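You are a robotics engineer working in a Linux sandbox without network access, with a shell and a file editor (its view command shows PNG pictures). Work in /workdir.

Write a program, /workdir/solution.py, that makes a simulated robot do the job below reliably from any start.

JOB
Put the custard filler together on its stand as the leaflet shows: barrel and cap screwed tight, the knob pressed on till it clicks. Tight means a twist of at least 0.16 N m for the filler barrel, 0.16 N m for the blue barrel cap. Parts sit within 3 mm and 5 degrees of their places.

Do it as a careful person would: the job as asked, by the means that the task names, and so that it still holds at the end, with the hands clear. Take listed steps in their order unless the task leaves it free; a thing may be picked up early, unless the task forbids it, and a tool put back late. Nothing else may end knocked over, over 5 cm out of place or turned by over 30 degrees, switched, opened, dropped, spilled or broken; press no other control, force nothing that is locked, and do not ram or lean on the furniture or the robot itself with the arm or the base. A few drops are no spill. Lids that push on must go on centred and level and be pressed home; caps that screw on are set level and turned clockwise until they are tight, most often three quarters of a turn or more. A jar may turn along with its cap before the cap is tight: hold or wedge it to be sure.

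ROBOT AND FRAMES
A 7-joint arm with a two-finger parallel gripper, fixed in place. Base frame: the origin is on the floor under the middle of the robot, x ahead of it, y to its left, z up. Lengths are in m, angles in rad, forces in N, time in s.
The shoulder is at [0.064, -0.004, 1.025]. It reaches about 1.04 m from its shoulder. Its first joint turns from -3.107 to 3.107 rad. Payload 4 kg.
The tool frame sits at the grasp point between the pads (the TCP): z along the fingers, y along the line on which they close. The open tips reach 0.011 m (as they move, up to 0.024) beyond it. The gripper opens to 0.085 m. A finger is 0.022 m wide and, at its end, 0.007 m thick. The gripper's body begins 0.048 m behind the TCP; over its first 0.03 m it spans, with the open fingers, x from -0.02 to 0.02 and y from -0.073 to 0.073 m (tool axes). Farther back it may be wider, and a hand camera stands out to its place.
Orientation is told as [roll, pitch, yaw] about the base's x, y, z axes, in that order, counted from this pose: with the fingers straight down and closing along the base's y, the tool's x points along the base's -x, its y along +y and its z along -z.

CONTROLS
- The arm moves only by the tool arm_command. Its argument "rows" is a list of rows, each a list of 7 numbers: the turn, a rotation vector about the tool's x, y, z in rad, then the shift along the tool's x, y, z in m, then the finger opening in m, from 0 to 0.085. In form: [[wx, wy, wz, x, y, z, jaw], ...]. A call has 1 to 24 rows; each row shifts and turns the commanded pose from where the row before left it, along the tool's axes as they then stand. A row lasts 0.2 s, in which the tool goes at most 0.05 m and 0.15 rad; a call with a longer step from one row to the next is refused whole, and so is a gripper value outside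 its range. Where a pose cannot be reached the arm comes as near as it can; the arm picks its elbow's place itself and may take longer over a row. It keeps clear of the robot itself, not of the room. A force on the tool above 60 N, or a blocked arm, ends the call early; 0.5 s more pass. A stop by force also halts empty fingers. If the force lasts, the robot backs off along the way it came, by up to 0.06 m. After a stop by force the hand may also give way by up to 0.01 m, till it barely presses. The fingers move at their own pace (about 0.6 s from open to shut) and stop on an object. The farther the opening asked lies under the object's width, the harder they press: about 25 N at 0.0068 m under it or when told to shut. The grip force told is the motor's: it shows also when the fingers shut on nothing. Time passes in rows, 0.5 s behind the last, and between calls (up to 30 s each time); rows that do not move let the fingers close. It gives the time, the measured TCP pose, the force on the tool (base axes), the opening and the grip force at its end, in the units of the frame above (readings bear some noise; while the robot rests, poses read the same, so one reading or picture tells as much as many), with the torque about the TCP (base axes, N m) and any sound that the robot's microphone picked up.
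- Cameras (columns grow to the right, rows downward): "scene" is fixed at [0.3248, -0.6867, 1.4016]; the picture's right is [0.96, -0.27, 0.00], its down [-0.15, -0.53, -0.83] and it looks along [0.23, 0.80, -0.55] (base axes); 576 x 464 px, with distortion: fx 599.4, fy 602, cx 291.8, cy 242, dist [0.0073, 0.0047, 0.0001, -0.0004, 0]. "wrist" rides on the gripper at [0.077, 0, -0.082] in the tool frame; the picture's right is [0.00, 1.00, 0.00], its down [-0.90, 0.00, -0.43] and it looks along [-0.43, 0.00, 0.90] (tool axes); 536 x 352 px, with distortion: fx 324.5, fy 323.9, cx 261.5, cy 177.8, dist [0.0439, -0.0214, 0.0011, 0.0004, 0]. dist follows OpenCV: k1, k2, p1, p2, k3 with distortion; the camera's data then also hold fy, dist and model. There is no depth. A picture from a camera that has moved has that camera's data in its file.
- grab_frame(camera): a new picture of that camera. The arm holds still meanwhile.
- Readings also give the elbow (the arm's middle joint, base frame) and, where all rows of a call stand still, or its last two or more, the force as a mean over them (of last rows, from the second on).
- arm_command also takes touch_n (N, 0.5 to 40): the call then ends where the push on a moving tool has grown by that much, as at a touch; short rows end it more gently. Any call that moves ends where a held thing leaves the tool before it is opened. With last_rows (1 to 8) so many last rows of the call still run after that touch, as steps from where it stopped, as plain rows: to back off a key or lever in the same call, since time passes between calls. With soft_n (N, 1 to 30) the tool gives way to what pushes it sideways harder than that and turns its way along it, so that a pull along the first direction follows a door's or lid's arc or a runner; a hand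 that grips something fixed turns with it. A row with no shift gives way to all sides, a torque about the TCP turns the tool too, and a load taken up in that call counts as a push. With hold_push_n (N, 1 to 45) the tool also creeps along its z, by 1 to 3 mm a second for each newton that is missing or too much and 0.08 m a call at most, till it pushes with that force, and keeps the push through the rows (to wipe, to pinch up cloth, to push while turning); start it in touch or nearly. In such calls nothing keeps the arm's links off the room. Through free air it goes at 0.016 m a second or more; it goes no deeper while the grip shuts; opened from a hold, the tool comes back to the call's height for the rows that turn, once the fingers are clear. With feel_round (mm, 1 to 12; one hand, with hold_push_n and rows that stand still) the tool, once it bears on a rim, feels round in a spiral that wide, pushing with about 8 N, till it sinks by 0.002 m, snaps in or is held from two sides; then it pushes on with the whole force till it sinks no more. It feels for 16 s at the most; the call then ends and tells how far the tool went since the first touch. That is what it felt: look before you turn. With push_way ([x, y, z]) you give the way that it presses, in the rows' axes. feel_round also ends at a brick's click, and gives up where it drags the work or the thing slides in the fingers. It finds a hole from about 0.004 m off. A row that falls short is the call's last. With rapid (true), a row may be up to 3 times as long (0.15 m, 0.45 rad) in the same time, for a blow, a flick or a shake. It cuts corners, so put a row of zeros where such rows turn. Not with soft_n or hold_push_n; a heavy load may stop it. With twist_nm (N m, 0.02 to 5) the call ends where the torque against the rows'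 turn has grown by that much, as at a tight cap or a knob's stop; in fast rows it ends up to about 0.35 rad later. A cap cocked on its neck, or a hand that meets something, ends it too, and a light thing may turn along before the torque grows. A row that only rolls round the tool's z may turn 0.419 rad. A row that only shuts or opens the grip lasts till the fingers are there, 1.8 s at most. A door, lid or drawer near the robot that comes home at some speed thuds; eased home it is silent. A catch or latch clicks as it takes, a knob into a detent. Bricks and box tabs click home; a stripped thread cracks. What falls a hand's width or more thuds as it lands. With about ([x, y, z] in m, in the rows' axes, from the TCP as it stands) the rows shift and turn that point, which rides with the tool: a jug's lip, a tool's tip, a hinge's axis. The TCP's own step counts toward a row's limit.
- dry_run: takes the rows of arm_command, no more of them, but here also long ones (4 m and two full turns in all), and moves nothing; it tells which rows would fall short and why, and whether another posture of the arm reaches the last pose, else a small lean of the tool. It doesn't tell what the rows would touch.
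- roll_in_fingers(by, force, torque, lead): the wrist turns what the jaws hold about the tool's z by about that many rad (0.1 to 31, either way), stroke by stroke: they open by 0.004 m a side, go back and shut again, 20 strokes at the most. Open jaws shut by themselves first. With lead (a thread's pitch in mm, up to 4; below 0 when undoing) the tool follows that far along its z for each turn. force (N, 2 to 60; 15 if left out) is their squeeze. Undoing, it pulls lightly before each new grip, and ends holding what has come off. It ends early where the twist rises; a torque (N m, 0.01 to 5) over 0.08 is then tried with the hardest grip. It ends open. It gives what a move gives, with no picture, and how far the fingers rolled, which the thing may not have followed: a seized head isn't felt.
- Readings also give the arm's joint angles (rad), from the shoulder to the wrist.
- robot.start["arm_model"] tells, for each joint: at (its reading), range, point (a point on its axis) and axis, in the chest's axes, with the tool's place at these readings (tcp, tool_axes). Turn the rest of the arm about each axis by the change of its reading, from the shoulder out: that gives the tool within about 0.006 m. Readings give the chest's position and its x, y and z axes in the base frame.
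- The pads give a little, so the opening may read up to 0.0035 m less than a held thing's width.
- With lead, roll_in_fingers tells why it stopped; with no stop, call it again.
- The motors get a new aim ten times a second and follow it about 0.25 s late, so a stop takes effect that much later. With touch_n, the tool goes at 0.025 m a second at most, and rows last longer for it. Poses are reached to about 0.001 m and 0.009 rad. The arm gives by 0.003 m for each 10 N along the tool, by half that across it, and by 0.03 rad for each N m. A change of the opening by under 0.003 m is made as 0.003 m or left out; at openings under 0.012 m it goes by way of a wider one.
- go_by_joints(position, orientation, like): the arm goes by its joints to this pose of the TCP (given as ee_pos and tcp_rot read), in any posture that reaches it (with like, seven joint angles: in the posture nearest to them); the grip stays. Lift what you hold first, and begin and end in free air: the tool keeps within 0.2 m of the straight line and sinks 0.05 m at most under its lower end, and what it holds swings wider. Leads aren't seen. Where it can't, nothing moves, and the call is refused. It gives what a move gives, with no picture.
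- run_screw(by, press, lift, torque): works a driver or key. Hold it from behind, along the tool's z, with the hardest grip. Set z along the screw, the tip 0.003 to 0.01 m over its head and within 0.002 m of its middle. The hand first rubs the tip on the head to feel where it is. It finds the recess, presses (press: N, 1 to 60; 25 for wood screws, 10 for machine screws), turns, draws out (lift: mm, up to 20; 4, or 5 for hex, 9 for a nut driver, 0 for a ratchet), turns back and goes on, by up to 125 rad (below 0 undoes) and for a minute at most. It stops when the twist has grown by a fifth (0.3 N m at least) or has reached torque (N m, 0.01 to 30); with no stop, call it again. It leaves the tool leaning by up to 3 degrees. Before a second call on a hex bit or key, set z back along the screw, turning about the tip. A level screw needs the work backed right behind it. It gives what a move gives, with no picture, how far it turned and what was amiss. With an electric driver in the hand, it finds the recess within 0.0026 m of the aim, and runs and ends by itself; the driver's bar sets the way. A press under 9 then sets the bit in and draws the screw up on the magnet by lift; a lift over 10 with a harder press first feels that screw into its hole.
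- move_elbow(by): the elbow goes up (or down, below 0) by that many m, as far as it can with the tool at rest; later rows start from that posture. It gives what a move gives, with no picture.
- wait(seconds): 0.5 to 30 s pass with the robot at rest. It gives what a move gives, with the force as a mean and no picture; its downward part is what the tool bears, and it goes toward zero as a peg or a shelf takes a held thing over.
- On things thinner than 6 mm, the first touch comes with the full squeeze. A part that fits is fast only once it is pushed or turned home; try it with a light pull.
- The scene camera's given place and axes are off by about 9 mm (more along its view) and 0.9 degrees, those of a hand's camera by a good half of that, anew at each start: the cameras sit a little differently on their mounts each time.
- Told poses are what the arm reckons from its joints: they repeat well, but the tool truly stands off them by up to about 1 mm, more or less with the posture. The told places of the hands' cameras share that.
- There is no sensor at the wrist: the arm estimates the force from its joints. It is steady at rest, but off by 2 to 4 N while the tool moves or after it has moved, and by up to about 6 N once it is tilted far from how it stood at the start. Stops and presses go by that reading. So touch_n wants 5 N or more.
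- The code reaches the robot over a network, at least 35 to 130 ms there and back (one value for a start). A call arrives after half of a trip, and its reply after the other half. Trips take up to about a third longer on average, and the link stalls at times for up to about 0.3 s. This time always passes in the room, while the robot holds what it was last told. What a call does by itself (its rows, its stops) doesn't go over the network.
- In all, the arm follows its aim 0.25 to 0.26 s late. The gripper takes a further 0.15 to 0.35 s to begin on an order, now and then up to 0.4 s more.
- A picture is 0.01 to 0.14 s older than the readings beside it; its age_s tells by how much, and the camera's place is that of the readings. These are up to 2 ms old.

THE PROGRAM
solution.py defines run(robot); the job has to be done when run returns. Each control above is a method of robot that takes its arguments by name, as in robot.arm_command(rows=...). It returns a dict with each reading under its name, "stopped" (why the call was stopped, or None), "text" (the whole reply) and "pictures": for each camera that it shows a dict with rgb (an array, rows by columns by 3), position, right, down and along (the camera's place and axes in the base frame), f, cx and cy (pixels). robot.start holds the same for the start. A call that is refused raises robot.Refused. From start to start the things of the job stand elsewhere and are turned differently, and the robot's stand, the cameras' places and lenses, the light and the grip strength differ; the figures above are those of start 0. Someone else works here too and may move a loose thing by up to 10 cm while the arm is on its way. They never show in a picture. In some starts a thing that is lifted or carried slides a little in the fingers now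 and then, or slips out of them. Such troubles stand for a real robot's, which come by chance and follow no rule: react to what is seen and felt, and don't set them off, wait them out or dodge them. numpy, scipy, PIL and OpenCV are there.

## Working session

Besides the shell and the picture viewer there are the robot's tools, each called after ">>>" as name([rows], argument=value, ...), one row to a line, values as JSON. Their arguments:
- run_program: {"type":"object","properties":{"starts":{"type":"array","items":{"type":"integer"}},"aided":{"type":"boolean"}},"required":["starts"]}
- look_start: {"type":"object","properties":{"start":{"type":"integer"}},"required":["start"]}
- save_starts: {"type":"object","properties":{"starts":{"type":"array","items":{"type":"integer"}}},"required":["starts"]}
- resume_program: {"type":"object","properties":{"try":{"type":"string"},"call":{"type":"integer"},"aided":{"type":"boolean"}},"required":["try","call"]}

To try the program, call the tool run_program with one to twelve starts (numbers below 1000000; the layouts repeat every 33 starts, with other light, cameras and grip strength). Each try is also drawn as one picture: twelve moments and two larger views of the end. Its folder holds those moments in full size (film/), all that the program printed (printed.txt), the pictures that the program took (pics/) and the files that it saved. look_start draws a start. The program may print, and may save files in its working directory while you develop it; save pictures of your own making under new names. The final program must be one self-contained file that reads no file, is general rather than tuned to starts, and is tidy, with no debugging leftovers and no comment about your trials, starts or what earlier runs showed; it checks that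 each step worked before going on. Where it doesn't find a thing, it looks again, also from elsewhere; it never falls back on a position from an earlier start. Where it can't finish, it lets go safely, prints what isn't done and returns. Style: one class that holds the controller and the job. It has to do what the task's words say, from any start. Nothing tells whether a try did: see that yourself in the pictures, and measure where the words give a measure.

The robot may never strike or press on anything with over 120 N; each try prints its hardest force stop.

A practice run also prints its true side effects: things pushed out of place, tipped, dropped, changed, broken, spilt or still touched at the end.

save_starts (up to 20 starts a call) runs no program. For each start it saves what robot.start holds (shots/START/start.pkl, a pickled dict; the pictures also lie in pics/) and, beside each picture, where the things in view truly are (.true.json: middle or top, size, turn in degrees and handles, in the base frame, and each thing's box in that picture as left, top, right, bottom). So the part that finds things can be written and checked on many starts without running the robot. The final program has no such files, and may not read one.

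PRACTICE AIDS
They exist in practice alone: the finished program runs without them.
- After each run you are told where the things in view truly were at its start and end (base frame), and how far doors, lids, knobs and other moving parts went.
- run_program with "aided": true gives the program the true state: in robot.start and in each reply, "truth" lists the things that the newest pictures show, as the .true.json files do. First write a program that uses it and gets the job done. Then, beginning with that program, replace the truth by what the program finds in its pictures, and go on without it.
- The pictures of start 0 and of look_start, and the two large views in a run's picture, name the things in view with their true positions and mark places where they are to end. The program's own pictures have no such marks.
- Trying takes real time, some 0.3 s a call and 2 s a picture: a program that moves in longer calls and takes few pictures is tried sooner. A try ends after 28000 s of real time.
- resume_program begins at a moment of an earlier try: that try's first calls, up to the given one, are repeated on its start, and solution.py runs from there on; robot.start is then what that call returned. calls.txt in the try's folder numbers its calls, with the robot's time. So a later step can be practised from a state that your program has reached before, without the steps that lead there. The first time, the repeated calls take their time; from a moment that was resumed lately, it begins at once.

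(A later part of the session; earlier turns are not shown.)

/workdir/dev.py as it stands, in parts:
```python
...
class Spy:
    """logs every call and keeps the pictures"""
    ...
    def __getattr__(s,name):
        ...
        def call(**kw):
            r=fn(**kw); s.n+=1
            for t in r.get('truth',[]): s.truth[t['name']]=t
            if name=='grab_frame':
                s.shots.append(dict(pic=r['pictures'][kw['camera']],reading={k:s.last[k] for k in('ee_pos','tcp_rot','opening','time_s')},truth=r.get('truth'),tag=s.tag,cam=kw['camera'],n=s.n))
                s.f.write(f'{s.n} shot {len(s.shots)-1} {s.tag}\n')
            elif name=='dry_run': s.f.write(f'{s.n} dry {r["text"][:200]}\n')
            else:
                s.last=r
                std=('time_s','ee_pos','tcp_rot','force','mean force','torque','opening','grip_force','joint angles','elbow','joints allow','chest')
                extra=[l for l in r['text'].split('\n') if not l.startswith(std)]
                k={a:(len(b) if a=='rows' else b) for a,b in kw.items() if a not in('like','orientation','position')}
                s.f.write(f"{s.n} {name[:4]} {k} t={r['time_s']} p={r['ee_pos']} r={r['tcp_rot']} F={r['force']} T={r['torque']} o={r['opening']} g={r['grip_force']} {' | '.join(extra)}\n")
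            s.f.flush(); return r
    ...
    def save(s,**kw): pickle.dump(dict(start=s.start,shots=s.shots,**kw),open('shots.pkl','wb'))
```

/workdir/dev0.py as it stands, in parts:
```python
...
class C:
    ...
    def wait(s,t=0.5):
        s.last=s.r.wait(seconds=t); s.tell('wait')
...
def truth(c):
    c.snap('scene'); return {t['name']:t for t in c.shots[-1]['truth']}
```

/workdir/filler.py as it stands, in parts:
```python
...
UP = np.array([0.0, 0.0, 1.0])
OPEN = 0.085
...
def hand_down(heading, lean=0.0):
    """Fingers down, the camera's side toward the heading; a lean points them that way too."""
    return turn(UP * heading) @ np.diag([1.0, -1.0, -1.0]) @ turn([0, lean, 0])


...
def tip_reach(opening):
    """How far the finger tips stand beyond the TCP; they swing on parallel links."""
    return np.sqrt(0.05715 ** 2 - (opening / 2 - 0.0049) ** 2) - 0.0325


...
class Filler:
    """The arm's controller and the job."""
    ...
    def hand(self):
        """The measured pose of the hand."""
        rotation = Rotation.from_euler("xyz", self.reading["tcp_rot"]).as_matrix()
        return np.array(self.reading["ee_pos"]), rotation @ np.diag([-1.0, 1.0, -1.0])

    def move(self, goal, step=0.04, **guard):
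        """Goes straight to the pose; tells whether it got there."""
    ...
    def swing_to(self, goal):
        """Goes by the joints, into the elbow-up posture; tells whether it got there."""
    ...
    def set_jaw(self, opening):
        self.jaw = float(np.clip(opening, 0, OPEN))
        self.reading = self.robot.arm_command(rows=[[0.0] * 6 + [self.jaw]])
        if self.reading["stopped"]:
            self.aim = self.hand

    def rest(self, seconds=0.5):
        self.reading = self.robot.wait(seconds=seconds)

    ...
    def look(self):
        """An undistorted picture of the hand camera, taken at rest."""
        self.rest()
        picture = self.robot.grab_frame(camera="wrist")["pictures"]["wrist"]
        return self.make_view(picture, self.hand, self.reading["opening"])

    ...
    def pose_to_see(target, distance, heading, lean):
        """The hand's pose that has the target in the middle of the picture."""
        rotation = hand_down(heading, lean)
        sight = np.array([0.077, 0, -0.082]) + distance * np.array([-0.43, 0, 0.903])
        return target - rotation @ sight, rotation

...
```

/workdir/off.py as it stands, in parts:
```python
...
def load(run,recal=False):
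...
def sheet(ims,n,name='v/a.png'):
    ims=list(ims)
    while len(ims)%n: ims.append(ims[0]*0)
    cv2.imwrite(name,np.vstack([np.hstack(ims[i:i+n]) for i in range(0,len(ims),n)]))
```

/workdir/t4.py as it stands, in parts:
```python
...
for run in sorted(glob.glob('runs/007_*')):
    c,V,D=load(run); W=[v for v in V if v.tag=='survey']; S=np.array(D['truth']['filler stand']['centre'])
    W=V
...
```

```bash
cd /workdir; cat runs/008_start11/log.txt; grep -n -i "stop\|click\|thud\|sound" runs/008_start11/calls.log | cut -c1-400; cat > t5.py <<'E'
import pickle,cv2,numpy as np
from off import sheet
D=pickle.load(open('runs/008_start11/shots.pkl','rb'))
ims=[]
for s in D['shots']:
    if s['cam']=='scene':
        im=s['pic']['rgb'][32:432,88:488,::-1].copy(); cv2.putText(im,s['tag'],(5,15),0,0.5,(0,255,255),1); ims.append(im)
print(len(ims)); sheet(ims[:12],3,'v/a.png'); sheet(ims[12:],3,'v/b.png')
E
python3 t5.py
```

```text
True
brass nozzle 0.0384 28.2
refused it found no way there; nothing moved
refused it found no way there; nothing moved
short 51 [0.584  0.304  0.8723]
green strainer 0.0319 2.8
refused it found no way there; nothing moved
refused it found no way there; nothing moved
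short 65 [0.584  0.304  0.8333]
filler barrel 0.0422 0.1
refused it found no way there; nothing moved
refused it found no way there; nothing moved
refused it found no way there; nothing moved
piston rod 0.0122 24.9
refused it found no way there; nothing moved
refused it found no way there; nothing moved
refused it found no way there; nothing moved
blue barrel cap 0.0574 28.8
refused it found no way there; nothing moved
refused it found no way there; nothing moved
red stop collar 0.0258 35.1
refused it found no way there; nothing moved
refused it found no way there; nothing moved
black push knob 0.0395 28.2
refused it found no way there; nothing moved
refused it found no way there; nothing moved
54:54 arm_ {'rows': 10} t=94.4 p=[0.5856, 0.3001, 0.8683] r=[0.05, 0.007, 3.124] F=[-1.2, 0.4, -0.2] T=[0.05, -0.26, -0.01] o=0.0726 g=0.0 stops so far: 1, the hardest at 60 N | stopped in row 10: the force on the tool passed its limit at 60 N (the readings are from after the stop); the commanded pose is now the measured one
55:55 arm_ {'rows': 1} t=95.4 p=[0.5874, 0.2974, 0.875] r=[0.044, 0.017, 3.124] F=[-1.0, -3.4, 7.6] T=[-0.27, -0.07, 0.0] o=0.0319 g=3.0 stops so far: 1, the hardest at 60 N
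56:56 wait {'seconds': 0.5} t=96.5 p=[0.5874, 0.2975, 0.875] r=[0.044, 0.017, 3.124] F=[-1.0, -3.1, 7.8] T=[-0.25, -0.09, 0.0] o=0.0319 g=2.8 stops so far: 1, the hardest at 60 N
57:57 arm_ {'rows': 5} t=98.1 p=[0.5839, 0.2995, 0.9777] r=[0.003, 0.009, 3.14] F=[-0.9, 0.4, -1.3] T=[-0.04, -0.12, -0.04] o=0.0308 g=0.1 out of reach, approached as far as the arm can: row 4 (row 4: joint 6, 7 at its end (1 is at the shoulder); short by 0.022 m and 0.0 rad) | stops so far: 1, the hardest at 60 N
58:58 wait {'seconds': 0.5} t=99.2 p=[0.5839, 0.2998, 0.9777] r=[0.003, 0.007, 3.14] F=[-0.9, 0.5, -1.3] T=[-0.04, -0.12, -0.05] o=0.0308 g=0.1 stops so far: 1, the hardest at 60 N
60:60 go_b {} t=105.9 p=[0.0383, 0.7671, 1.563] r=[3.14, 1.04, 2.044] F=[-2.6, -0.9, -9.7] T=[0.91, 0.75, -0.34] o=0.0308 g=0.0 stops so far: 1, the hardest at 60 N
61:61 wait {'seconds': 0.5} t=107.0 p=[0.0382, 0.7668, 1.5634] r=[3.14, 1.04, 2.044] F=[-2.5, -1.0, -9.6] T=[0.91, 0.73, -0.33] o=0.0308 g=0.0 stops so far: 1, the hardest at 60 N
63:63 go_b {} t=117.4 p=[0.4194, -0.2004, 1.1995] r=[0.002, 0.004, -3.14] F=[0.4, 1.1, -1.5] T=[0.04, -0.01, -0.08] o=0.0308 g=0.1 stops so far: 1, the hardest at 60 N
64:64 arm_ {'rows': 14} t=120.8 p=[0.5835, 0.3045, 1.1003] r=[0.003, 0.002, 3.142] F=[-0.9, 0.1, -1.1] T=[0.05, -0.23, -0.11] o=0.0308 g=0.0 stops so far: 1, the hardest at 60 N
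65:65 arm_ {'rows': 7} t=122.8 p=[0.585, 0.303, 0.873] r=[0.03, 0.028, 3.129] F=[-17.5, -7.9, 56.2] T=[-1.76, -0.15, -0.38] o=0.0334 g=8.9 stops so far: 1, the hardest at 60 N
66:66 arm_ {'rows': 1} t=124.6 p=[0.5841, 0.3136, 0.8701] r=[0.009, 0.01, 3.14] F=[-11.4, 3.1, 50.3] T=[-0.88, 0.53, -0.39] o=0.0566 g=0.0 stops so far: 1, the hardest at 60 N
67:67 arm_ {'rows': 2} t=125.6 p=[0.5835, 0.3034, 0.8911] r=[-0.023, -0.028, -3.128] F=[-1.1, 1.2, -2.8] T=[-0.09, -0.15, 0.07] o=0.0578 g=0.2 stops so far: 1, the hardest at 60 N
68:68 arm_ {'rows': 1} t=131.2 p=[0.5844, 0.3032, 0.8929] r=[-0.033, -0.028, -3.128] F=[-0.8, 0.9, -1.3] T=[0.02, -0.06, 0.09] o=0.0657 g=0.1 stops so far: 1, the hardest at 60 N
69:69 arm_ {'rows': 4} t=132.6 p=[0.5846, 0.3022, 1.0216] r=[-0.031, -0.028, -3.128] F=[-0.9, 1.1, -2.2] T=[-0.04, -0.19, 0.11] o=0.0661 g=0.1 stops so far: 1, the hardest at 60 N
70:70 arm_ {'rows': 13} t=135.8 p=[0.5808, 0.2436, 1.0214] r=[-0.002, 0.004, -1.573] F=[-0.5, 1.1, -0.7] T=[-0.11, -0.07, -0.16] o=0.0665 g=0.1 stops so far: 1, the hardest at 60 N
71:71 arm_ {'rows': 2} t=136.8 p=[0.5809, 0.2445, 0.9459] r=[0.0, 0.005, -1.573] F=[-1.9, 1.1, -0.5] T=[-0.17, -0.24, -0.04] o=0.0669 g=0.1 stops so far: 1, the hardest at 60 N
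72:72 wait {'seconds': 0.5} t=137.9 p=[0.5805, 0.2444, 0.9458] r=[0.0, 0.007, -1.573] F=[-1.8, 1.2, -1.2] T=[-0.16, -0.17, -0.07] o=0.0669 g=0.0 stops so far: 1, the hardest at 60 N
74:74 arm_ {'rows': 3} t=139.3 p=[0.5807, 0.2441, 0.9051] r=[0.0, 0.005, -1.572] F=[-1.8, 1.5, -0.6] T=[-0.13, -0.18, -0.03] o=0.0669 g=0.0 stops so far: 1, the hardest at 60 N
75:75 arm_ {'rows': 1} t=140.7 p=[0.5805, 0.2442, 0.9052] r=[-0.001, 0.005, -1.572] F=[-2.1, 1.5, -0.2] T=[-0.15, -0.24, -0.01] o=0.0422 g=0.0 stops so far: 1, the hardest at 60 N
76:76 wait {'seconds': 0.5} t=141.8 p=[0.5805, 0.2442, 0.9053] r=[-0.001, 0.005, -1.572] F=[-2.0, 1.5, 0.0] T=[-0.16, -0.22, -0.03] o=0.0422 g=0.1 stops so far: 1, the hardest at 60 N
77:77 arm_ {'rows': 5} t=143.4 p=[0.581, 0.2425, 1.1055] r=[0.0, 0.009, -1.572] F=[-1.2, 0.6, -0.8] T=[0.04, -0.15, 0.04] o=0.0422 g=0.1 stops so far: 1, the hardest at 60 N
78:78 wait {'seconds': 0.5} t=144.5 p=[0.5809, 0.2427, 1.1053] r=[-0.002, 0.005, -1.572] F=[-1.3, 0.4, -0.4] T=[0.07, -0.18, -0.04] o=0.0422 g=0.0 stops so far: 1, the hardest at 60 N
80:80 go_b {} t=147.8 p=[0.4197, -0.2001, 1.1998] r=[0.0, 0.004, -3.14] F=[0.6, 1.5, -0.5] T=[-0.15, 0.05, -0.14] o=0.0422 g=0.1 stops so far: 1, the hardest at 60 N
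81:81 arm_ {'rows': 13} t=151.0 p=[0.5798, 0.2453, 1.0994] r=[-0.002, -0.005, -1.573] F=[-2.1, 0.2, -1.3] T=[0.0, -0.36, -0.02] o=0.0422 g=0.0 stops so far: 1, the hardest at 60 N
82:82 arm_ {'rows': 5} t=152.6 p=[0.5802, 0.2451, 0.9043] r=[-0.002, -0.004, -1.576] F=[-1.6, 0.4, -0.1] T=[0.09, -0.13, 0.07] o=0.0422 g=0.1 stops so far: 1, the hardest at 60 N
83:83 arm_ {'rows': 1} t=154.0 p=[0.5798, 0.2448, 0.9049] r=[-0.002, -0.004, -1.576] F=[-1.5, 0.5, -0.8] T=[0.01, -0.11, -0.04] o=0.0699 g=0.0 stops so far: 1, the hardest at 60 N
84:84 arm_ {'rows': 3} t=155.2 p=[0.5797, 0.2455, 1.0043] r=[0.0, -0.002, -1.574] F=[-0.8, 0.9, -0.4] T=[0.1, -0.18, -0.06] o=0.0699 g=0.0 stops so far: 1, the hardest at 60 N
85:85 arm_ {'rows': 1} t=156.6 p=[0.5797, 0.2454, 1.0044] r=[0.0, -0.002, -1.574] F=[-1.1, 0.8, 0.3] T=[0.12, -0.21, -0.07] o=0.0308 g=0.1 stops so far: 1, the hardest at 60 N
86:86 arm_ {'rows': 1} t=157.4 p=[0.5795, 0.245, 1.02] r=[0.0, -0.002, -1.574] F=[-2.6, 0.3, -1.3] T=[0.02, -0.31, 0.04] o=0.0308 g=0.1 stops so far: 1, the hardest at 60 N
87:87 arm_ {'rows': 13} t=160.6 p=[0.4176, 0.1341, 1.0199] r=[0.0, 0.004, 3.138] F=[-0.2, 0.8, -0.2] T=[-0.08, 0.08, -0.07] o=0.0308 g=0.1 stops so far: 1, the hardest at 60 N
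88:88 arm_ {'rows': 2} t=161.6 p=[0.4181, 0.134, 0.9678] r=[0.002, 0.0, 3.141] F=[-2.5, 0.3, -0.2] T=[0.06, -0.33, -0.09] o=0.0308 g=0.1 stops so far: 1, the hardest at 60 N
89:89 wait {'seconds': 0.5} t=162.7 p=[0.418, 0.134, 0.9682] r=[0.002, 0.002, 3.141] F=[-2.5, 0.2, -0.1] T=[0.08, -0.34, -0.08] o=0.0308 g=0.1 stops so far: 1, the hardest at 60 N
91:91 arm_ {'rows': 3} t=164.0 p=[0.4181, 0.1337, 0.9274] r=[0.002, 0.0, 3.141] F=[-1.4, 1.2, -0.2] T=[-0.03, -0.14, 0.03] o=0.0308 g=0.1 stops so far: 1, the hardest at 60 N
92:92 arm_ {'rows': 1} t=165.2 p=[0.418, 0.1336, 0.9273] r=[0.002, 0.0, 3.141] F=[-1.5, 1.2, -0.1] T=[-0.04, -0.13, 0.03] o=0.0122 g=25.1 stops so far: 1, the hardest at 60 N
93:93 wait {'seconds': 0.5} t=166.3 p=[0.418, 0.1336, 0.9273] r=[0.002, 0.0, 3.141] F=[-1.4, 1.2, -0.2] T=[-0.02, -0.14, 0.03] o=0.0122 g=24.9 stops so far: 1, the hardest at 60 N
94:94 arm_ {'rows': 6} t=168.1 p=[0.4175, 0.1342, 1.1276] r=[0.002, 0.002, 3.141] F=[-1.8, 0.7, -3.0] T=[-0.04, -0.36, -0.08] o=0.0122 g=24.6 stops so far: 1, the hardest at 60 N
95:95 wait {'seconds': 0.5} t=169.2 p=[0.4174, 0.1342, 1.1271] r=[0.002, 0.0, 3.141] F=[-2.1, 0.6, -2.7] T=[-0.05, -0.42, -0.1] o=0.0122 g=24.6 stops so far: 1, the hardest at 60 N
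97:97 go_b {} t=173.1 p=[0.4204, -0.2, 1.1999] r=[0.002, 0.0, 3.141] F=[-0.4, 2.2, -2.4] T=[-0.27, -0.03, 0.02] o=0.0122 g=25.1 stops so far: 1, the hardest at 60 N
98:98 arm_ {'rows': 9} t=175.6 p=[0.4182, 0.1339, 1.0998] r=[0.002, 0.0, -3.142] F=[-1.8, 0.2, -0.9] T=[0.04, -0.22, 0.1] o=0.0122 g=24.9 stops so far: 1, the hardest at 60 N
99:99 arm_ {'rows': 5} t=177.2 p=[0.4181, 0.1345, 0.9278] r=[0.002, 0.0, 3.142] F=[-1.3, 1.6, -0.1] T=[-0.22, -0.21, 0.06] o=0.0122 g=24.4 stops so far: 1, the hardest at 60 N
100:100 arm_ {'rows': 1} t=178.4 p=[0.4179, 0.1343, 0.9286] r=[0.002, 0.002, -3.142] F=[-1.3, 1.7, -0.3] T=[-0.16, -0.15, 0.04] o=0.0308 g=0.1 stops so far: 1, the hardest at 60 N
101:101 arm_ {'rows': 3} t=179.6 p=[0.4177, 0.1333, 1.0276] r=[0.002, 0.004, -3.142] F=[0.0, 0.6, -3.1] T=[-0.02, -0.04, -0.06] o=0.0308 g=0.0 stops so far: 1, the hardest at 60 N
102:102 arm_ {'rows': 1} t=181.0 p=[0.4178, 0.1335, 1.0273] r=[0.002, 0.002, -3.142] F=[-0.2, 0.5, -2.7] T=[0.01, -0.1, -0.08] o=0.0783 g=0.0 stops so far: 1, the hardest at 60 N
103:103 arm_ {'rows': 4} t=182.4 p=[0.4505, 0.2764, 1.0202] r=[0.005, 0.002, -3.142] F=[-1.4, -0.5, -1.3] T=[0.04, -0.21, -0.12] o=0.0783 g=0.1 stops so far: 1, the hardest at 60 N
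104:104 arm_ {'rows': 4} t=183.8 p=[0.4499, 0.2764, 0.8701] r=[0.003, 0.0, -3.14] F=[-1.5, 0.1, 0.5] T=[0.14, -0.22, -0.12] o=0.0783 g=0.1 stops so far: 1, the hardest at 60 N
105:105 wait {'seconds': 0.5} t=184.9 p=[0.4502, 0.276, 0.8707] r=[0.002, 0.003, -3.142] F=[-1.7, 0.0, 0.5] T=[0.1, -0.25, -0.11] o=0.0783 g=0.1 stops so far: 1, the hardest at 60 N
107:107 arm_ {'rows': 3} t=186.2 p=[0.4505, 0.276, 0.8308] r=[0.002, 0.002, -3.14] F=[-1.7, 0.9, 1.2] T=[-0.09, -0.24, 0.01] o=0.0783 g=0.1 stops so far: 1, the hardest at 60 N
108:108 arm_ {'rows': 1} t=188.1 p=[0.4501, 0.2758, 0.831] r=[0.003, 0.002, -3.14] F=[-1.1, 0.9, 0.2] T=[0.04, -0.11, 0.01] o=0.0574 g=28.1 stops so far: 1, the hardest at 60 N
109:109 wait {'seconds': 0.5} t=189.2 p=[0.4501, 0.2758, 0.831] r=[0.003, 0.002, -3.14] F=[-1.1, 1.0, 0.2] T=[0.05, -0.12, 0.03] o=0.0574 g=28.8 stops so far: 1, the hardest at 60 N
110:110 arm_ {'rows': 6} t=190.9 p=[0.4503, 0.2754, 1.0311] r=[0.003, 0.002, -3.14] F=[-0.6, -0.9, -1.4] T=[0.18, -0.05, -0.1] o=0.0574 g=28.3 stops so far: 1, the hardest at 60 N
111:111 wait {'seconds': 0.5} t=192.0 p=[0.4502, 0.2754, 1.0308] r=[0.003, 0.002, -3.14] F=[-0.8, -1.1, -0.8] T=[0.21, -0.09, -0.14] o=0.0574 g=28.7 stops so far: 1, the hardest at 60 N
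113:113 go_b {} t=202.7 p=[0.0353, 0.771, 1.5656] r=[3.14, 1.036, 2.042] F=[-3.7, -1.2, -7.8] T=[0.9, 0.71, -0.47] o=0.0574 g=28.3 stops so far: 1, the hardest at 60 N
114:114 wait {'seconds': 0.5} t=203.8 p=[0.0356, 0.7709, 1.5657] r=[3.138, 1.036, 2.042] F=[-3.7, -1.2, -7.8] T=[0.9, 0.68, -0.47] o=0.0574 g=28.1 stops so far: 1, the hardest at 60 N
116:116 go_b {} t=211.4 p=[0.4197, -0.2001, 1.1997] r=[0.0, 0.002, 3.14] F=[-0.2, 2.0, -1.9] T=[-0.23, -0.09, 0.03] o=0.0566 g=27.4 stops so far: 1, the hardest at 60 N
117:117 arm_ {'rows': 13} t=215.4 p=[0.4503, 0.2749, 1.1006] r=[0.0, 0.002, 3.141] F=[-2.0, -0.1, -0.9] T=[0.08, -0.28, -0.01] o=0.0566 g=28.4 stops so far: 1, the hardest at 60 N
118:118 arm_ {'rows': 7} t=217.4 p=[0.4505, 0.2753, 0.8323] r=[0.0, 0.002, -3.142] F=[-0.9, -0.1, -0.4] T=[0.08, -0.12, -0.01] o=0.0566 g=28.6 stops so far: 1, the hardest at 60 N
119:119 arm_ {'rows': 1} t=219.3 p=[0.4498, 0.2761, 0.8321] r=[0.0, 0.002, 3.142] F=[-0.4, -0.2, -0.3] T=[0.16, -0.1, 0.02] o=0.0783 g=0.1 stops so far: 1, the hardest at 60 N
120:120 arm_ {'rows': 3} t=220.5 p=[0.4503, 0.2754, 0.9307] r=[0.0, 0.004, 3.142] F=[-1.5, 0.5, -1.4] T=[0.01, -0.3, -0.06] o=0.0783 g=0.1 stops so far: 1, the hardest at 60 N
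121:121 arm_ {'rows': 1} t=221.7 p=[0.4503, 0.2757, 0.9311] r=[0.0, 0.002, 3.142] F=[-1.2, 0.4, -1.1] T=[0.06, -0.29, -0.04] o=0.0464 g=0.0 stops so far: 1, the hardest at 60 N
122:122 arm_ {'rows': 3} t=223.1 p=[0.4496, 0.2756, 1.02] r=[0.0, 0.004, 3.142] F=[-1.7, 1.1, -1.3] T=[-0.03, -0.22, -0.02] o=0.0464 g=0.0 stops so far: 1, the hardest at 60 N
123:123 arm_ {'rows': 11} t=226.7 p=[0.4778, -0.1455, 1.0197] r=[0.0, 0.002, 3.142] F=[-2.1, 0.7, -0.4] T=[-0.06, -0.34, -0.02] o=0.0464 g=0.0 stops so far: 1, the hardest at 60 N
124:124 arm_ {'rows': 4} t=228.1 p=[0.4775, -0.1459, 0.8901] r=[0.0, 0.0, 3.142] F=[-1.2, -0.4, -0.9] T=[0.15, -0.19, -0.12] o=0.0464 g=0.1 stops so far: 1, the hardest at 60 N
125:125 wait {'seconds': 0.5} t=229.2 p=[0.4774, -0.1458, 0.8903] r=[0.0, 0.002, 3.142] F=[-1.2, -0.5, -1.1] T=[0.17, -0.21, -0.11] o=0.0464 g=0.0 stops so far: 1, the hardest at 60 N
126:126 shot 21 red stop collar near
127:127 arm_ {'rows': 3} t=231.3 p=[0.4776, -0.1462, 0.8502] r=[0.0, 0.002, 3.14] F=[-1.9, 0.1, -1.0] T=[0.08, -0.25, -0.03] o=0.0464 g=0.0 stops so far: 1, the hardest at 60 N
128:128 arm_ {'rows': 1} t=233.2 p=[0.4776, -0.1462, 0.85] r=[0.0, 0.002, 3.142] F=[-1.9, -0.1, -1.0] T=[0.08, -0.24, -0.06] o=0.0258 g=35.0 stops so far: 1, the hardest at 60 N
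129:129 wait {'seconds': 0.5} t=234.3 p=[0.4776, -0.1462, 0.8501] r=[0.0, 0.002, 3.14] F=[-2.0, -0.1, -1.0] T=[0.06, -0.26, -0.05] o=0.0258 g=35.1 stops so far: 1, the hardest at 60 N
130:130 arm_ {'rows': 6} t=236.8 p=[0.4784, -0.1469, 1.0485] r=[0.0, 0.002, 3.142] F=[-2.1, 0.0, -0.2] T=[0.0, -0.25, -0.03] o=0.0258 g=34.9 stops so far: 1, the hardest at 60 N
131:131 wait {'seconds': 0.5} t=237.9 p=[0.4784, -0.1469, 1.0489] r=[0.0, 0.002, 3.14] F=[-2.1, 0.1, -0.1] T=[-0.01, -0.26, -0.03] o=0.0258 g=35.5 stops so far: 1, the hardest at 60 N
132:132 shot 22 red stop collar held
133:133 go_b {} t=247.7 p=[0.0404, 0.7614, 1.5588] r=[3.14, 1.035, 2.051] F=[-2.1, -2.2, -7.6] T=[0.81, 0.45, -0.37] o=0.0258 g=34.8 stops so far: 1, the hardest at 60 N
134:134 wait {'seconds': 0.5} t=248.8 p=[0.0408, 0.7615, 1.5585] r=[3.142, 1.035, 2.051] F=[-2.1, -2.3, -7.6] T=[0.8, 0.45, -0.39] o=0.0258 g=34.8 stops so far: 1, the hardest at 60 N
135:135 shot 23 red stop collar show
136:136 go_b {} t=257.9 p=[0.4203, -0.1999, 1.1996] r=[0.002, 0.002, -3.138] F=[-1.3, 1.3, -1.2] T=[-0.13, -0.15, -0.07] o=0.0251 g=33.1 stops so far: 1, the hardest at 60 N
137:137 arm_ {'rows': 4} t=259.4 p=[0.4768, -0.1452, 1.0998] r=[0.002, 0.002, -3.138] F=[-1.4, 0.4, -1.3] T=[0.09, -0.24, 0.0] o=0.0251 g=32.8 stops so far: 1, the hardest at 60 N
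138:138 arm_ {'rows': 7} t=261.6 p=[0.477, -0.1451, 0.8511] r=[0.002, 0.003, -3.138] F=[-1.2, 0.0, 1.1] T=[0.03, -0.2, 0.0] o=0.0251 g=33.1 stops so far: 1, the hardest at 60 N
139:139 arm_ {'rows': 1} t=262.8 p=[0.477, -0.1453, 0.8512] r=[0.002, 0.003, -3.138] F=[-1.2, 0.0, 1.2] T=[0.01, -0.22, -0.01] o=0.0464 g=0.1 stops so far: 1, the hardest at 60 N
140:140 arm_ {'rows': 3} t=264.1 p=[0.4768, -0.1462, 0.9502] r=[0.003, 0.003, -3.138] F=[-2.3, 1.1, -2.6] T=[-0.1, -0.3, -0.02] o=0.0464 g=0.1 stops so far: 1, the hardest at 60 N
141:141 arm_ {'rows': 1} t=265.3 p=[0.4768, -0.1462, 0.95] r=[0.002, 0.003, -3.138] F=[-2.3, 1.0, -2.5] T=[-0.07, -0.28, -0.02] o=0.0604 g=0.1 stops so far: 1, the hardest at 60 N
142:142 arm_ {'rows': 2} t=266.5 p=[0.4766, -0.1456, 1.0203] r=[0.003, 0.005, -3.138] F=[-1.0, 0.1, -0.8] T=[0.1, -0.18, -0.04] o=0.0604 g=0.1 stops so far: 1, the hardest at 60 N
143:143 arm_ {'rows': 3} t=267.6 p=[0.4984, -0.2313, 1.02] r=[-0.002, 0.001, -3.138] F=[-2.6, 1.9, -0.5] T=[-0.19, -0.46, -0.01] o=0.0604 g=0.0 stops so far: 1, the hardest at 60 N
144:144 arm_ {'rows': 4} t=269.1 p=[0.4987, -0.2311, 0.885] r=[-0.002, 0.001, -3.14] F=[-2.0, 0.0, -0.2] T=[0.05, -0.28, 0.02] o=0.0604 g=0.0 stops so far: 1, the hardest at 60 N
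145:145 wait {'seconds': 0.5} t=270.1 p=[0.4984, -0.2308, 0.8853] r=[-0.002, 0.001, -3.14] F=[-1.8, 0.1, -0.7] T=[0.09, -0.28, 0.03] o=0.0604 g=0.1 stops so far: 1, the hardest at 60 N
147:147 arm_ {'rows': 3} t=271.5 p=[0.4982, -0.2305, 0.8448] r=[-0.002, 0.0, -3.14] F=[-1.9, -0.2, -0.1] T=[0.02, -0.28, -0.01] o=0.0604 g=0.0 stops so far: 1, the hardest at 60 N
148:148 arm_ {'rows': 1} t=273.4 p=[0.4983, -0.2305, 0.8452] r=[-0.002, 0.001, -3.14] F=[-1.7, -0.3, -0.3] T=[0.03, -0.25, 0.0] o=0.0395 g=28.1 stops so far: 1, the hardest at 60 N
149:149 wait {'seconds': 0.5} t=274.5 p=[0.4983, -0.2305, 0.8452] r=[-0.002, 0.0, -3.14] F=[-1.8, -0.2, -0.3] T=[0.03, -0.23, -0.01] o=0.0395 g=28.2 stops so far: 1, the hardest at 60 N
150:150 arm_ {'rows': 6} t=276.3 p=[0.4977, -0.2309, 1.0453] r=[-0.002, 0.0, -3.14] F=[-0.8, 0.5, -2.3] T=[0.02, -0.11, -0.07] o=0.0395 g=28.4 stops so far: 1, the hardest at 60 N
151:151 wait {'seconds': 0.5} t=277.4 p=[0.4977, -0.2306, 1.0453] r=[-0.002, 0.0, -3.14] F=[-1.2, 0.9, -1.9] T=[-0.1, -0.16, -0.05] o=0.0395 g=28.3 stops so far: 1, the hardest at 60 N
153:153 go_b {} t=288.0 p=[0.0396, 0.7653, 1.5612] r=[-3.135, 1.038, 2.053] F=[-2.6, -1.1, -7.0] T=[0.88, 0.57, -0.39] o=0.0395 g=27.9 stops so far: 1, the hardest at 60 N
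154:154 wait {'seconds': 0.5} t=289.1 p=[0.0396, 0.7651, 1.5615] r=[-3.136, 1.037, 2.051] F=[-2.6, -1.0, -6.9] T=[0.87, 0.58, -0.39] o=0.0395 g=27.7 stops so far: 1, the hardest at 60 N
156:156 arm_ {'rows': 24} t=296.5 p=[0.3826, 0.0196, 1.2124] r=[-0.527, 0.024, -2.634] F=[-1.0, -2.2, -2.6] T=[0.57, 0.02, -0.2] o=0.0395 g=27.5 stops so far: 1, the hardest at 60 N
157:157 arm_ {'rows': 8} t=298.8 p=[0.4972, -0.2291, 1.0962] r=[-0.004, 0.002, 3.14] F=[-2.1, 0.9, -0.6] T=[-0.04, -0.32, -0.03] o=0.0395 g=28.4 stops so far: 1, the hardest at 60 N
158:158 arm_ {'rows': 7} t=300.8 p=[0.4978, -0.2275, 0.8477] r=[-0.005, 0.004, 3.14] F=[-3.5, 2.7, 12.6] T=[0.11, 0.0, -0.06] o=0.0395 g=28.2 stops so far: 1, the hardest at 60 N
159:159 arm_ {'rows': 1} t=303.6 p=[0.4981, -0.2287, 0.8476] r=[-0.005, 0.004, 3.142] F=[-1.3, 1.1, 0.0] T=[-0.1, -0.27, -0.09] o=0.0604 g=0.1 stops so far: 1, the hardest at 60 N
160:160 arm_ {'rows': 3} t=304.8 p=[0.4983, -0.2287, 0.9419] r=[-0.005, 0.005, 3.141] F=[-0.9, -0.2, -1.4] T=[0.11, 0.01, -0.19] o=0.0604 g=0.1 stops so far: 1, the hardest at 60 N
5Traceback (most recent call last):
  File "/workdir/t5.py", line 8, in <module>
    print(len(ims)); sheet(ims[:12],3,'v/a.png'); sheet(ims[12:],3,'v/b.png')
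                                                  ~~~~~^^^^^^^^^^^^^^^^^^^^^^
  File "/workdir/off.py", line 28, in sheet
    cv2.imwrite(name,np.vstack([np.hstack(ims[i:i+n]) for i in range(0,len(ims),n)]))
                     ~~~~~~~~~^^^^^^^^^^^^^^^^^^^^^^^^^^^^^^^^^^^^^^^^^^^^^^^^^^^^^^
    return _nx.concatenate(arrs, 0, dtype=dtype, casting=casting)
           ~~~~~~~~~~~~~~~^^^^^^^^^^^^^^^^^^^^^^^^^^^^^^^^^^^^^^^
ValueError: need at least one array to concatenate
```

View /workdir/v/a.png

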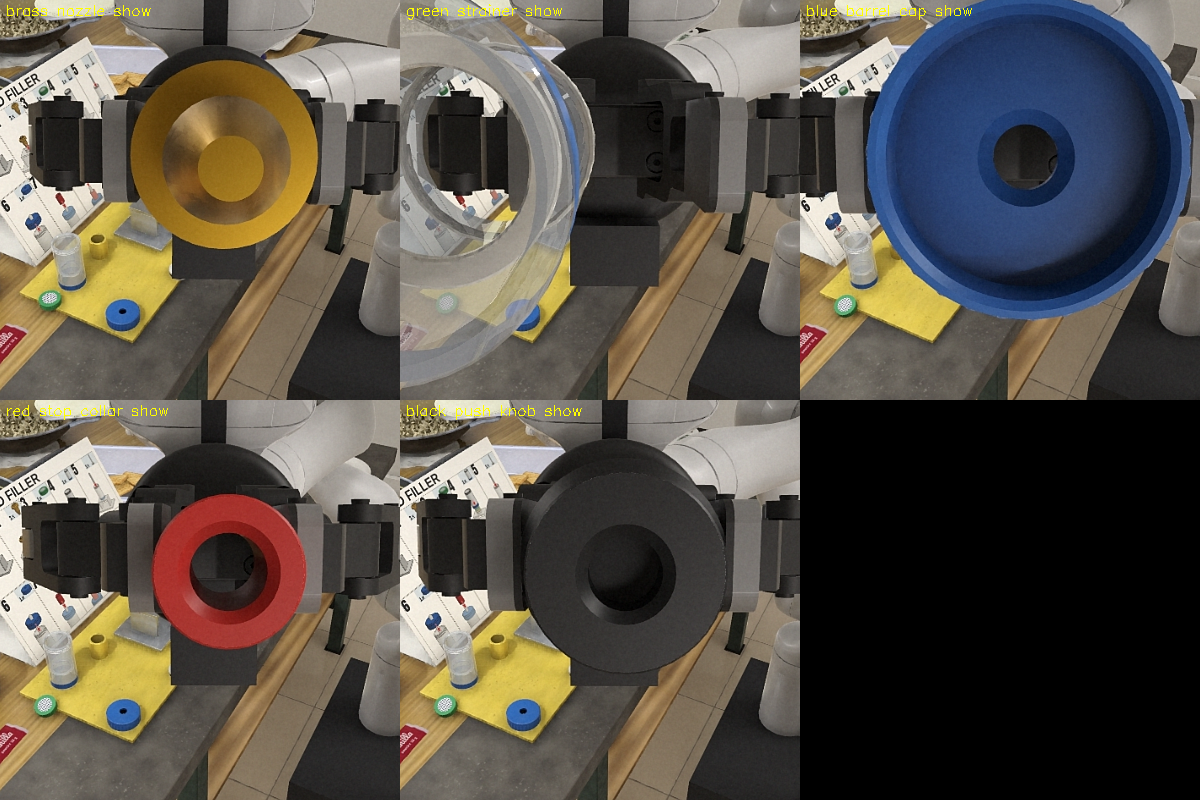

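```bash
cd /workdir; sed -i "s/'joints allow','chest')/'joints allow','chest','stops so far')/" dev.py; cat > solution.py <<'E'
import sys; sys.path.insert(0,'/workdir')
from dev import *
from filler import *
def run(robot):
    sys.stdout=open('log.txt','w',buffering=1)
    r=Spy(robot); c=Filler(r)
    def hop(g,z=1.0):
        a=c.aim; z=max(z,g[0][2])
        if a[0][2]<z: c.move((np.r_[a[0][:2],z],a[1]))
        ok=c.move((np.r_[g[0][:2],z],g[1])) 
        if ok and g[0][2]<z: ok=c.move(g)
        if not ok: print('short',r.n,g[0])
        return ok
    def rep(s): 
        x=c.reading; print(r.n,s,x['ee_pos'],x['force'],x['torque'],x['opening'],x['grip_force'],[l for l in x['text'].split('\n')[9:] if not l.startswith(('joint','elbow','chest','stops so'))])
    r.tag='survey'
    home=(np.array([0.45,0,1.18]),hand_down(0))
    c.swing_to(home)
    hop(c.pose_to_see(np.array([0.62,0,0.81]),0.5,0,0.44)); c.look()
    S=np.array(r.truth['filler stand']['centre']); S[2]=0
    for dy,psi,tilt in [(0,2.4,.2),(.22,1.3,.35),(.25,0,.3),(0,0,.55),(-.28,0,.3),(-.25,-1.3,.35),(0,-2.4,.2)]:
        if hop(c.pose_to_see(np.array([S[0]-0.02,S[1]+dy,0.81]),0.38,psi,tilt)): c.look()
    def pick(n,tipz,dia,psi):
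        t=r.truth[n]; foot=np.array(t['centre']); foot[2]-=t['size'][2]/2
        r.tag=n+' near'
        g=(foot+UP*(tipz+tip_reach(dia)),hand_down(psi))
        c.set_jaw(min(dia+0.02,OPEN)); hop((g[0]+UP*0.04,g[1]),1.1); c.look(); c.move(g,step=0.02); c.set_jaw(dia-0.008); c.rest(); rep('grip '+n)
        c.move((np.r_[g[0][:2],1.1],g[1])); r.tag=n+' held'; c.look()
        return tipz+tip_reach(dia)
    h=pick('filler barrel',.075,.05,1.57); hop((np.array([0.56,0.225-0.36,0.809+h]),hand_down(0)),1.1); c.set_jaw(.07); hop((c.aim[0]+UP*.1,c.aim[1])); c.look()
    for n,tipz,dia,psi,z0,z1 in [('brass nozzle',.037,.039,0,.89,.845),('green strainer',.002,.039,0,.906,.885),('filler barrel',.075,.05,0,.91,.87),('piston rod',.095,.011,0,.98,.89),('blue barrel cap',.004,.058,0,1.04,.95),('red stop collar',.018,.026,0,1.04,.965),('black push knob',.015,.04,0,1.04,1.0)]:
        h=pick(n,tipz,dia,psi)
        hop((S+UP*(z0+h),hand_down(0)),1.13); r.tag=n+' over'; c.look()
        c.move((S+UP*(z1+h),hand_down(0)),step=0.003,touch_n=6); rep('touch'); c.rest(); rep('rest'); print('  foot z',c.hand[0][2]-h)
        r.tag=n+' on'; c.look(); r.grab_frame(camera='scene')
        if n in('filler barrel','blue barrel cap'):
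            for k in range(3):
                c.reading=r.roll_in_fingers(by=9,force=20,torque=0.25,lead=2); c.aim=c.hand; rep('roll'); c.jaw=c.reading['opening']; c.look(); print(r.truth[n])
                if 'twist' in c.reading['text'] or 'tight' in c.reading['text']: break
        if n=='black push knob':
            c.move((S+UP*(z1+h),hand_down(0)),step=0.002,touch_n=30); rep('press'); c.rest(); rep('rest'); print('  foot z',c.hand[0][2]-h)
        c.set_jaw(dia+0.02); c.move((np.r_[c.aim[0][:2],1.13],c.aim[1])); 
        r.tag=n+' done'
        for psi in (1.3,-1.3):
            hop(c.pose_to_see(S+UP*(z0+.0),0.2,psi,-0.1),1.13); c.look()
        print(r.truth[n])
    r.save(truth=r.truth)
E
```

```text
(no output)
```

>>> run_program(starts=[11], aided=true)

```text
start 11: the program ran to its end; ended at 590 s after 296 calls; force stops 0; side effects: none; picture: runs/009_start11/film.png
truly, at the start (base frame, m): brass nozzle middle [0.419, -0.109, 0.833], turned 135.0 degrees; green strainer middle [0.584, 0.304, 0.813], turned -174.0 degrees; piston rod middle [0.418, 0.134, 0.869], turned -158.0 degrees; red stop collar middle [0.477, -0.146, 0.824], turned -115.0 degrees; filler barrel middle [0.58, 0.245, 0.857], turned -90.0 degrees; blue barrel cap middle [0.45, 0.276, 0.817], turned 148.0 degrees; black push knob middle [0.498, -0.231, 0.823], turned 41.0 degrees; filler stand middle [0.53, 0.03, 0.847], turned -90.0 degrees; yellow prep board middle [0.53, 0.03, 0.823], turned -90.0 degrees; filler leaflet middle [0.765, 0.03, 0.933], turned -90.0 degrees
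truly, at the end (base frame, m): brass nozzle middle [0.531, 0.031, 0.875], turned 135.0 degrees; green strainer middle [0.53, 0.031, 0.899], turned -174.0 degrees; piston rod middle [0.529, 0.03, 0.969], turned 174.0 degrees; red stop collar middle [0.53, 0.03, 0.995], turned -105.0 degrees; filler barrel middle [0.53, 0.03, 0.923], turned 174.0 degrees; blue barrel cap middle [0.53, 0.03, 0.97], turned 152.0 degrees; black push knob middle [0.53, 0.03, 1.034], turned 44.0 degrees; filler stand middle [0.53, 0.03, 0.847], turned -90.0 degrees; yellow prep board middle [0.53, 0.03, 0.823], turned -90.0 degrees; filler leaflet middle [0.765, 0.03, 0.933], turned -90.0 degrees
```

```bash
cd /workdir; cut -c1-420 runs/009_start11/log.txt
```

```text
39 grip filler barrel [0.58, 0.2448, 0.9043] [-2.1, 0.2, 0.3] [-0.02, -0.35, -0.12] 0.0502 34.8 []
58 grip brass nozzle [0.4187, -0.1093, 0.8682] [-1.7, 0.7, 0.1] [-0.09, -0.26, -0.05] 0.0384 28.5 []
67 touch [0.5303, 0.0299, 0.9099] [-1.0, 0.7, 1.3] [-0.09, -0.12, 0.02] 0.0384 28.1 ["stopped in row 16: the force on the tool changed by as much as was asked; the commanded pose now lies on the row's line, as far along as the tool got"]
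68 rest [0.5305, 0.03, 0.9099] [-1.0, 0.5, 1.1] [-0.12, -0.13, 0.01] 0.0384 28.5 []
  foot z 0.850146380209076
{'name': 'brass nozzle', 'centre': [0.531, 0.03, 0.875], 'size': [0.039, 0.039, 0.05], 'yaw': 135.0, 'tilt': 0, 'foot_top_z': [0.85, 0.9]}
91 grip green strainer [0.5841, 0.3049, 0.8335] [-0.7, 0.7, -0.3] [-0.01, -0.1, -0.06] 0.0388 32.5 []
100 touch [0.5302, 0.031, 0.9195] [-0.1, 1.7, 2.0] [-0.2, -0.04, 0.13] 0.0388 32.4 ["stopped in row 5: the force on the tool changed by as much as was asked; the commanded pose now lies on the row's line, as far along as the tool got"]
101 rest [0.5302, 0.031, 0.9195] [-0.4, 1.8, 1.7] [-0.21, 0.01, 0.13] 0.0388 32.2 []
  foot z 0.8947463802090758
{'name': 'green strainer', 'centre': [0.53, 0.031, 0.899], 'size': [0.039, 0.039, 0.011], 'yaw': -173.0, 'tilt': 0, 'foot_top_z': [0.894, 0.905]}
124 grip filler barrel [0.5606, -0.1353, 0.9046] [-1.9, 0.1, -0.9] [0.1, -0.27, -0.04] 0.049 28.3 []
133 touch [0.5294, 0.0298, 0.9866] [-1.1, -0.1, 1.8] [0.17, -0.16, -0.03] 0.049 28.4 ["stopped in row 8: the force on the tool changed by as much as was asked; the commanded pose now lies on the row's line, as far along as the tool got"]
134 rest [0.5294, 0.0298, 0.9866] [-1.1, 0.0, 1.6] [0.17, -0.15, -0.04] 0.049 28.0 []
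  foot z 0.8906012850621625
138 roll [0.5303, 0.03, 0.9829] [-1.8, 0.2, -0.4] [0.16, -0.26, -0.01] 0.0733 0.0 ['fingers rolled: 9.006', 'strokes: 4']
{'name': 'filler barrel', 'centre': [0.53, 0.03, 0.928], 'size': [0.05, 0.05, 0.098], 'yaw': 14.0, 'tilt': 0, 'foot_top_z': [0.879, 0.977]}
141 roll [0.5301, 0.0301, 0.9796] [-1.4, -0.6, -1.0] [0.14, -0.21, -0.01] 0.0733 0.0 ['fingers rolled: 9.006', 'strokes: 4']
{'name': 'filler barrel', 'centre': [0.53, 0.03, 0.923], 'size': [0.05, 0.05, 0.098], 'yaw': -142.0, 'tilt': 0, 'foot_top_z': [0.874, 0.972]}
144 roll [0.53, 0.0302, 0.9794] [-1.6, 0.4, -0.4] [0.03, -0.18, 0.01] 0.073 0.1 ['fingers rolled: 0.541', 'strokes: 2', 'stopped: the twist at the wrist rose to the torque asked for']
{'name': 'filler barrel', 'centre': [0.53, 0.03, 0.923], 'size': [0.05, 0.05, 0.098], 'yaw': 175.0, 'tilt': 0, 'foot_top_z': [0.874, 0.972]}
{'name': 'filler barrel', 'centre': [0.53, 0.03, 0.923], 'size': [0.05, 0.05, 0.098], 'yaw': 175.0, 'tilt': 0, 'foot_top_z': [0.874, 0.972]}
167 grip piston rod [0.418, 0.1343, 0.9273] [-0.1, 0.9, 0.9] [-0.08, -0.05, 0.08] 0.0122 31.3 []
177 touch [0.5305, 0.0306, 1.0278] [-1.0, 0.2, 1.2] [0.04, -0.03, -0.01] 0.0122 30.7 ["stopped in row 3: the force on the tool changed by as much as was asked; the commanded pose now lies on the row's line, as far along as the tool got"]
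178 rest [0.5305, 0.0306, 1.0278] [-1.0, 0.2, 1.1] [0.01, -0.04, 0.02] 0.0122 31.0 []
  foot z 0.9081531496930934
{'name': 'piston rod', 'centre': [0.53, 0.031, 0.969], 'size': [0.04, 0.04, 0.122], 'yaw': -158.0, 'tilt': 0, 'foot_top_z': [0.908, 1.03]}
201 grip blue barrel cap [0.4496, 0.2745, 0.8296] [-1.4, 1.0, 0.4] [-0.11, -0.28, 0.11] 0.0574 28.3 []
211 touch [0.5299, 0.03, 0.9888] [-1.6, -0.3, 1.3] [0.21, -0.18, -0.01] 0.0566 27.9 ["stopped in row 4: the force on the tool changed by as much as was asked; the commanded pose now lies on the row's line, as far along as the tool got"]
212 rest [0.5299, 0.03, 0.9888] [-1.5, -0.2, 1.1] [0.18, -0.18, -0.03] 0.0566 27.8 []
  foot z 0.9654799990351216
216 roll [0.5299, 0.0297, 0.9846] [-1.1, 0.6, -1.7] [-0.12, -0.09, 0.0] 0.0711 0.1 ['fingers rolled: 9.006', 'strokes: 4']
{'name': 'blue barrel cap', 'centre': [0.53, 0.03, 0.974], 'size': [0.058, 0.058, 0.019], 'yaw': -8.0, 'tilt': 0, 'foot_top_z': [0.965, 0.984]}
219 roll [0.5307, 0.0302, 0.9823] [-1.4, 1.4, -1.1] [-0.11, -0.26, 0.06] 0.0711 0.1 ['fingers rolled: 9.006', 'strokes: 4']
{'name': 'blue barrel cap', 'centre': [0.53, 0.03, 0.97], 'size': [0.058, 0.058, 0.019], 'yaw': -164.0, 'tilt': 0, 'foot_top_z': [0.96, 0.979]}
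222 roll [0.5303, 0.0299, 0.9824] [-1.5, 0.3, -1.2] [0.02, -0.23, 0.02] 0.0707 0.0 ['fingers rolled: 0.559', 'strokes: 2', 'stopped: the twist at the wrist rose to the torque asked for']
{'name': 'blue barrel cap', 'centre': [0.53, 0.03, 0.97], 'size': [0.058, 0.058, 0.019], 'yaw': 152.0, 'tilt': 0, 'foot_top_z': [0.96, 0.979]}
{'name': 'blue barrel cap', 'centre': [0.53, 0.03, 0.97], 'size': [0.058, 0.058, 0.019], 'yaw': 152.0, 'tilt': 0, 'foot_top_z': [0.96, 0.979]}
242 grip red stop collar [0.4776, -0.1462, 0.8503] [-1.1, 1.1, 0.1] [-0.04, -0.24, 0.05] 0.0258 35.4 []
251 touch [0.5295, 0.0295, 1.0198] [-1.2, 2.0, 1.1] [-0.27, -0.22, 0.11] 0.0251 33.4 ["stopped in row 23: the force on the tool changed by as much as was asked; the commanded pose now lies on the row's line, as far along as the tool got"]
252 rest [0.5296, 0.0295, 1.0198] [-1.3, 2.0, 0.6] [-0.25, -0.23, 0.08] 0.0251 32.9 []
  foot z 0.9777269277836178
{'name': 'red stop collar', 'centre': [0.53, 0.03, 0.995], 'size': [0.026, 0.026, 0.032], 'yaw': -105.0, 'tilt': 0, 'foot_top_z': [0.979, 1.011]}
272 grip black push knob [0.4982, -0.2303, 0.8457] [-1.1, 1.3, -0.5] [-0.07, -0.19, 0.03] 0.0395 28.2 []
281 touch [0.5305, 0.0308, 1.0599] [-0.4, 1.0, -0.4] [-0.1, -0.17, -0.02] 0.0395 28.3 ["stopped in row 9: the force on the tool changed by as much as was asked; the commanded pose now lies on the row's line, as far along as the tool got"]
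282 rest [0.5305, 0.0308, 1.0599] [-0.6, 1.1, -0.7] [-0.11, -0.19, -0.03] 0.0395 28.1 []
  foot z 1.0222809243546302
286 press [0.5309, 0.0304, 1.0582] [-0.9, 1.2, -0.6] [-0.17, -0.09, 0.05] 0.0395 28.0 ['heard: snap', "stopped in row 12: the force on the tool changed by as much as was asked; the commanded pose now lies on the row's line, as far along as the tool got"]
287 rest [0.5306, 0.0307, 1.0583] [0.8, 1.0, -2.2] [-0.08, -0.21, 0.05] 0.0395 27.7 []
  foot z 1.0206809243546302
{'name': 'black push knob', 'centre': [0.53, 0.03, 1.034], 'size': [0.04, 0.04, 0.031], 'yaw': 44.0, 'tilt': 0, 'foot_top_z': [1.018, 1.05]}
```

```bash
cd /workdir; sed -n '140,146p' runs/009_start11/calls.txt | cut -c1-200; cat > solution.py <<'E'
import sys; sys.path.insert(0,'/workdir')
import numpy as np
def run(robot):
    sys.stdout=open('log.txt','w',buffering=1)
    def rep(s,x,t=False):
        T=''
        if t:
            T=[(q['name'][:10],q['yaw'],q['centre'][2]) for q in robot.grab_frame(camera='scene')['truth']+robot.grab_frame(camera='wrist')['truth'] if q['name'] in('filler barrel','filler stand')]
        print(s,x['tcp_rot'][2],x['torque'][2],x['grip_force'],[l for l in x['text'].split('\n')[9:] if not l.startswith(('joint','elbow','chest','stops so'))],T)
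    rep('open',robot.wait(seconds=0.5),True)
    rep('back',robot.arm_command(rows=[[0,0,-0.3,0,0,0,0.07]]*4))
    rep('fwd',robot.arm_command(rows=[[0,0,0.05,0,0,0,0.07]]*2))
    rep('rest',robot.wait(seconds=0.5))
    rep('shut',robot.arm_command(rows=[[0,0,0,0,0,0,0.0]]))
    rep('rest',robot.wait(seconds=0.5),True)
    for k in range(24):
        robot.arm_command(rows=[[0,0,0.03 if k<12 else 0.1,0,0,0,0.0]]); x=robot.wait(seconds=0.5); rep(k,x,k%3==2)
E
```

```text
140 228.4 s grab_frame
141 275.0 s roll_in_fingers
142 276.1 s wait
143 276.2 s grab_frame
144 290.5 s roll_in_fingers
145 291.6 s wait
146 291.7 s grab_frame
```

>>> resume_program(try="009_start11", call=144, aided=true)

```text
start 11: the program ran to its end; ended at 348 s after 74 calls; force stops 0; side effects: filler barrel is still touched; picture: runs/010_start11/film.png
truly, at the start (base frame, m): brass nozzle middle [0.419, -0.109, 0.833], turned 135.0 degrees; green strainer middle [0.584, 0.304, 0.813], turned -174.0 degrees; piston rod middle [0.418, 0.134, 0.869], turned -158.0 degrees; red stop collar middle [0.477, -0.146, 0.824], turned -115.0 degrees; filler barrel middle [0.58, 0.245, 0.857], turned -90.0 degrees; blue barrel cap middle [0.45, 0.276, 0.817], turned 148.0 degrees; black push knob middle [0.498, -0.231, 0.823], turned 41.0 degrees; filler stand middle [0.53, 0.03, 0.847], turned -90.0 degrees; yellow prep board middle [0.53, 0.03, 0.823], turned -90.0 degrees; filler leaflet middle [0.765, 0.03, 0.933], turned -90.0 degrees
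truly, at the end (base frame, m): brass nozzle middle [0.529, 0.03, 0.875], turned 97.0 degrees; green strainer middle [0.528, 0.03, 0.899], turned 148.0 degrees; piston rod middle [0.418, 0.134, 0.869], turned -158.0 degrees; red stop collar middle [0.477, -0.146, 0.824], turned -115.0 degrees; filler barrel middle [0.528, 0.03, 0.923], turned 131.0 degrees; blue barrel cap middle [0.45, 0.276, 0.817], turned 148.0 degrees; black push knob middle [0.498, -0.231, 0.823], turned 41.0 degrees; filler stand middle [0.528, 0.03, 0.847], turned -128.0 degrees; yellow prep board middle [0.53, 0.03, 0.823], turned -90.0 degrees; filler leaflet middle [0.765, 0.03, 0.933], turned -90.0 degrees; cracker sandwich middle [0.722, 0.348, 0.836], turned -180.0 degrees; cracker sandwich middle [0.722, 0.348, 0.815], turned 179.0 degrees; empty sachet middle [0.602, 0.41, 0.8], its own corners [[0.577, 0.451, 0.8], [0.58, 0.368, 0.8], [0.626, 0.371, 0.8], [0.624, 0.452, 0.8]], 100% lying open; cracker sandwich middle [0.787, 0.352, 0.858], turned 90.0 degrees; cracker sandwich middle [0.787, 0.348, 0.836], turned -91.0 degrees; cracker sandwich middle [0.726, 0.399, 0.858], turned 89.0 degrees
```

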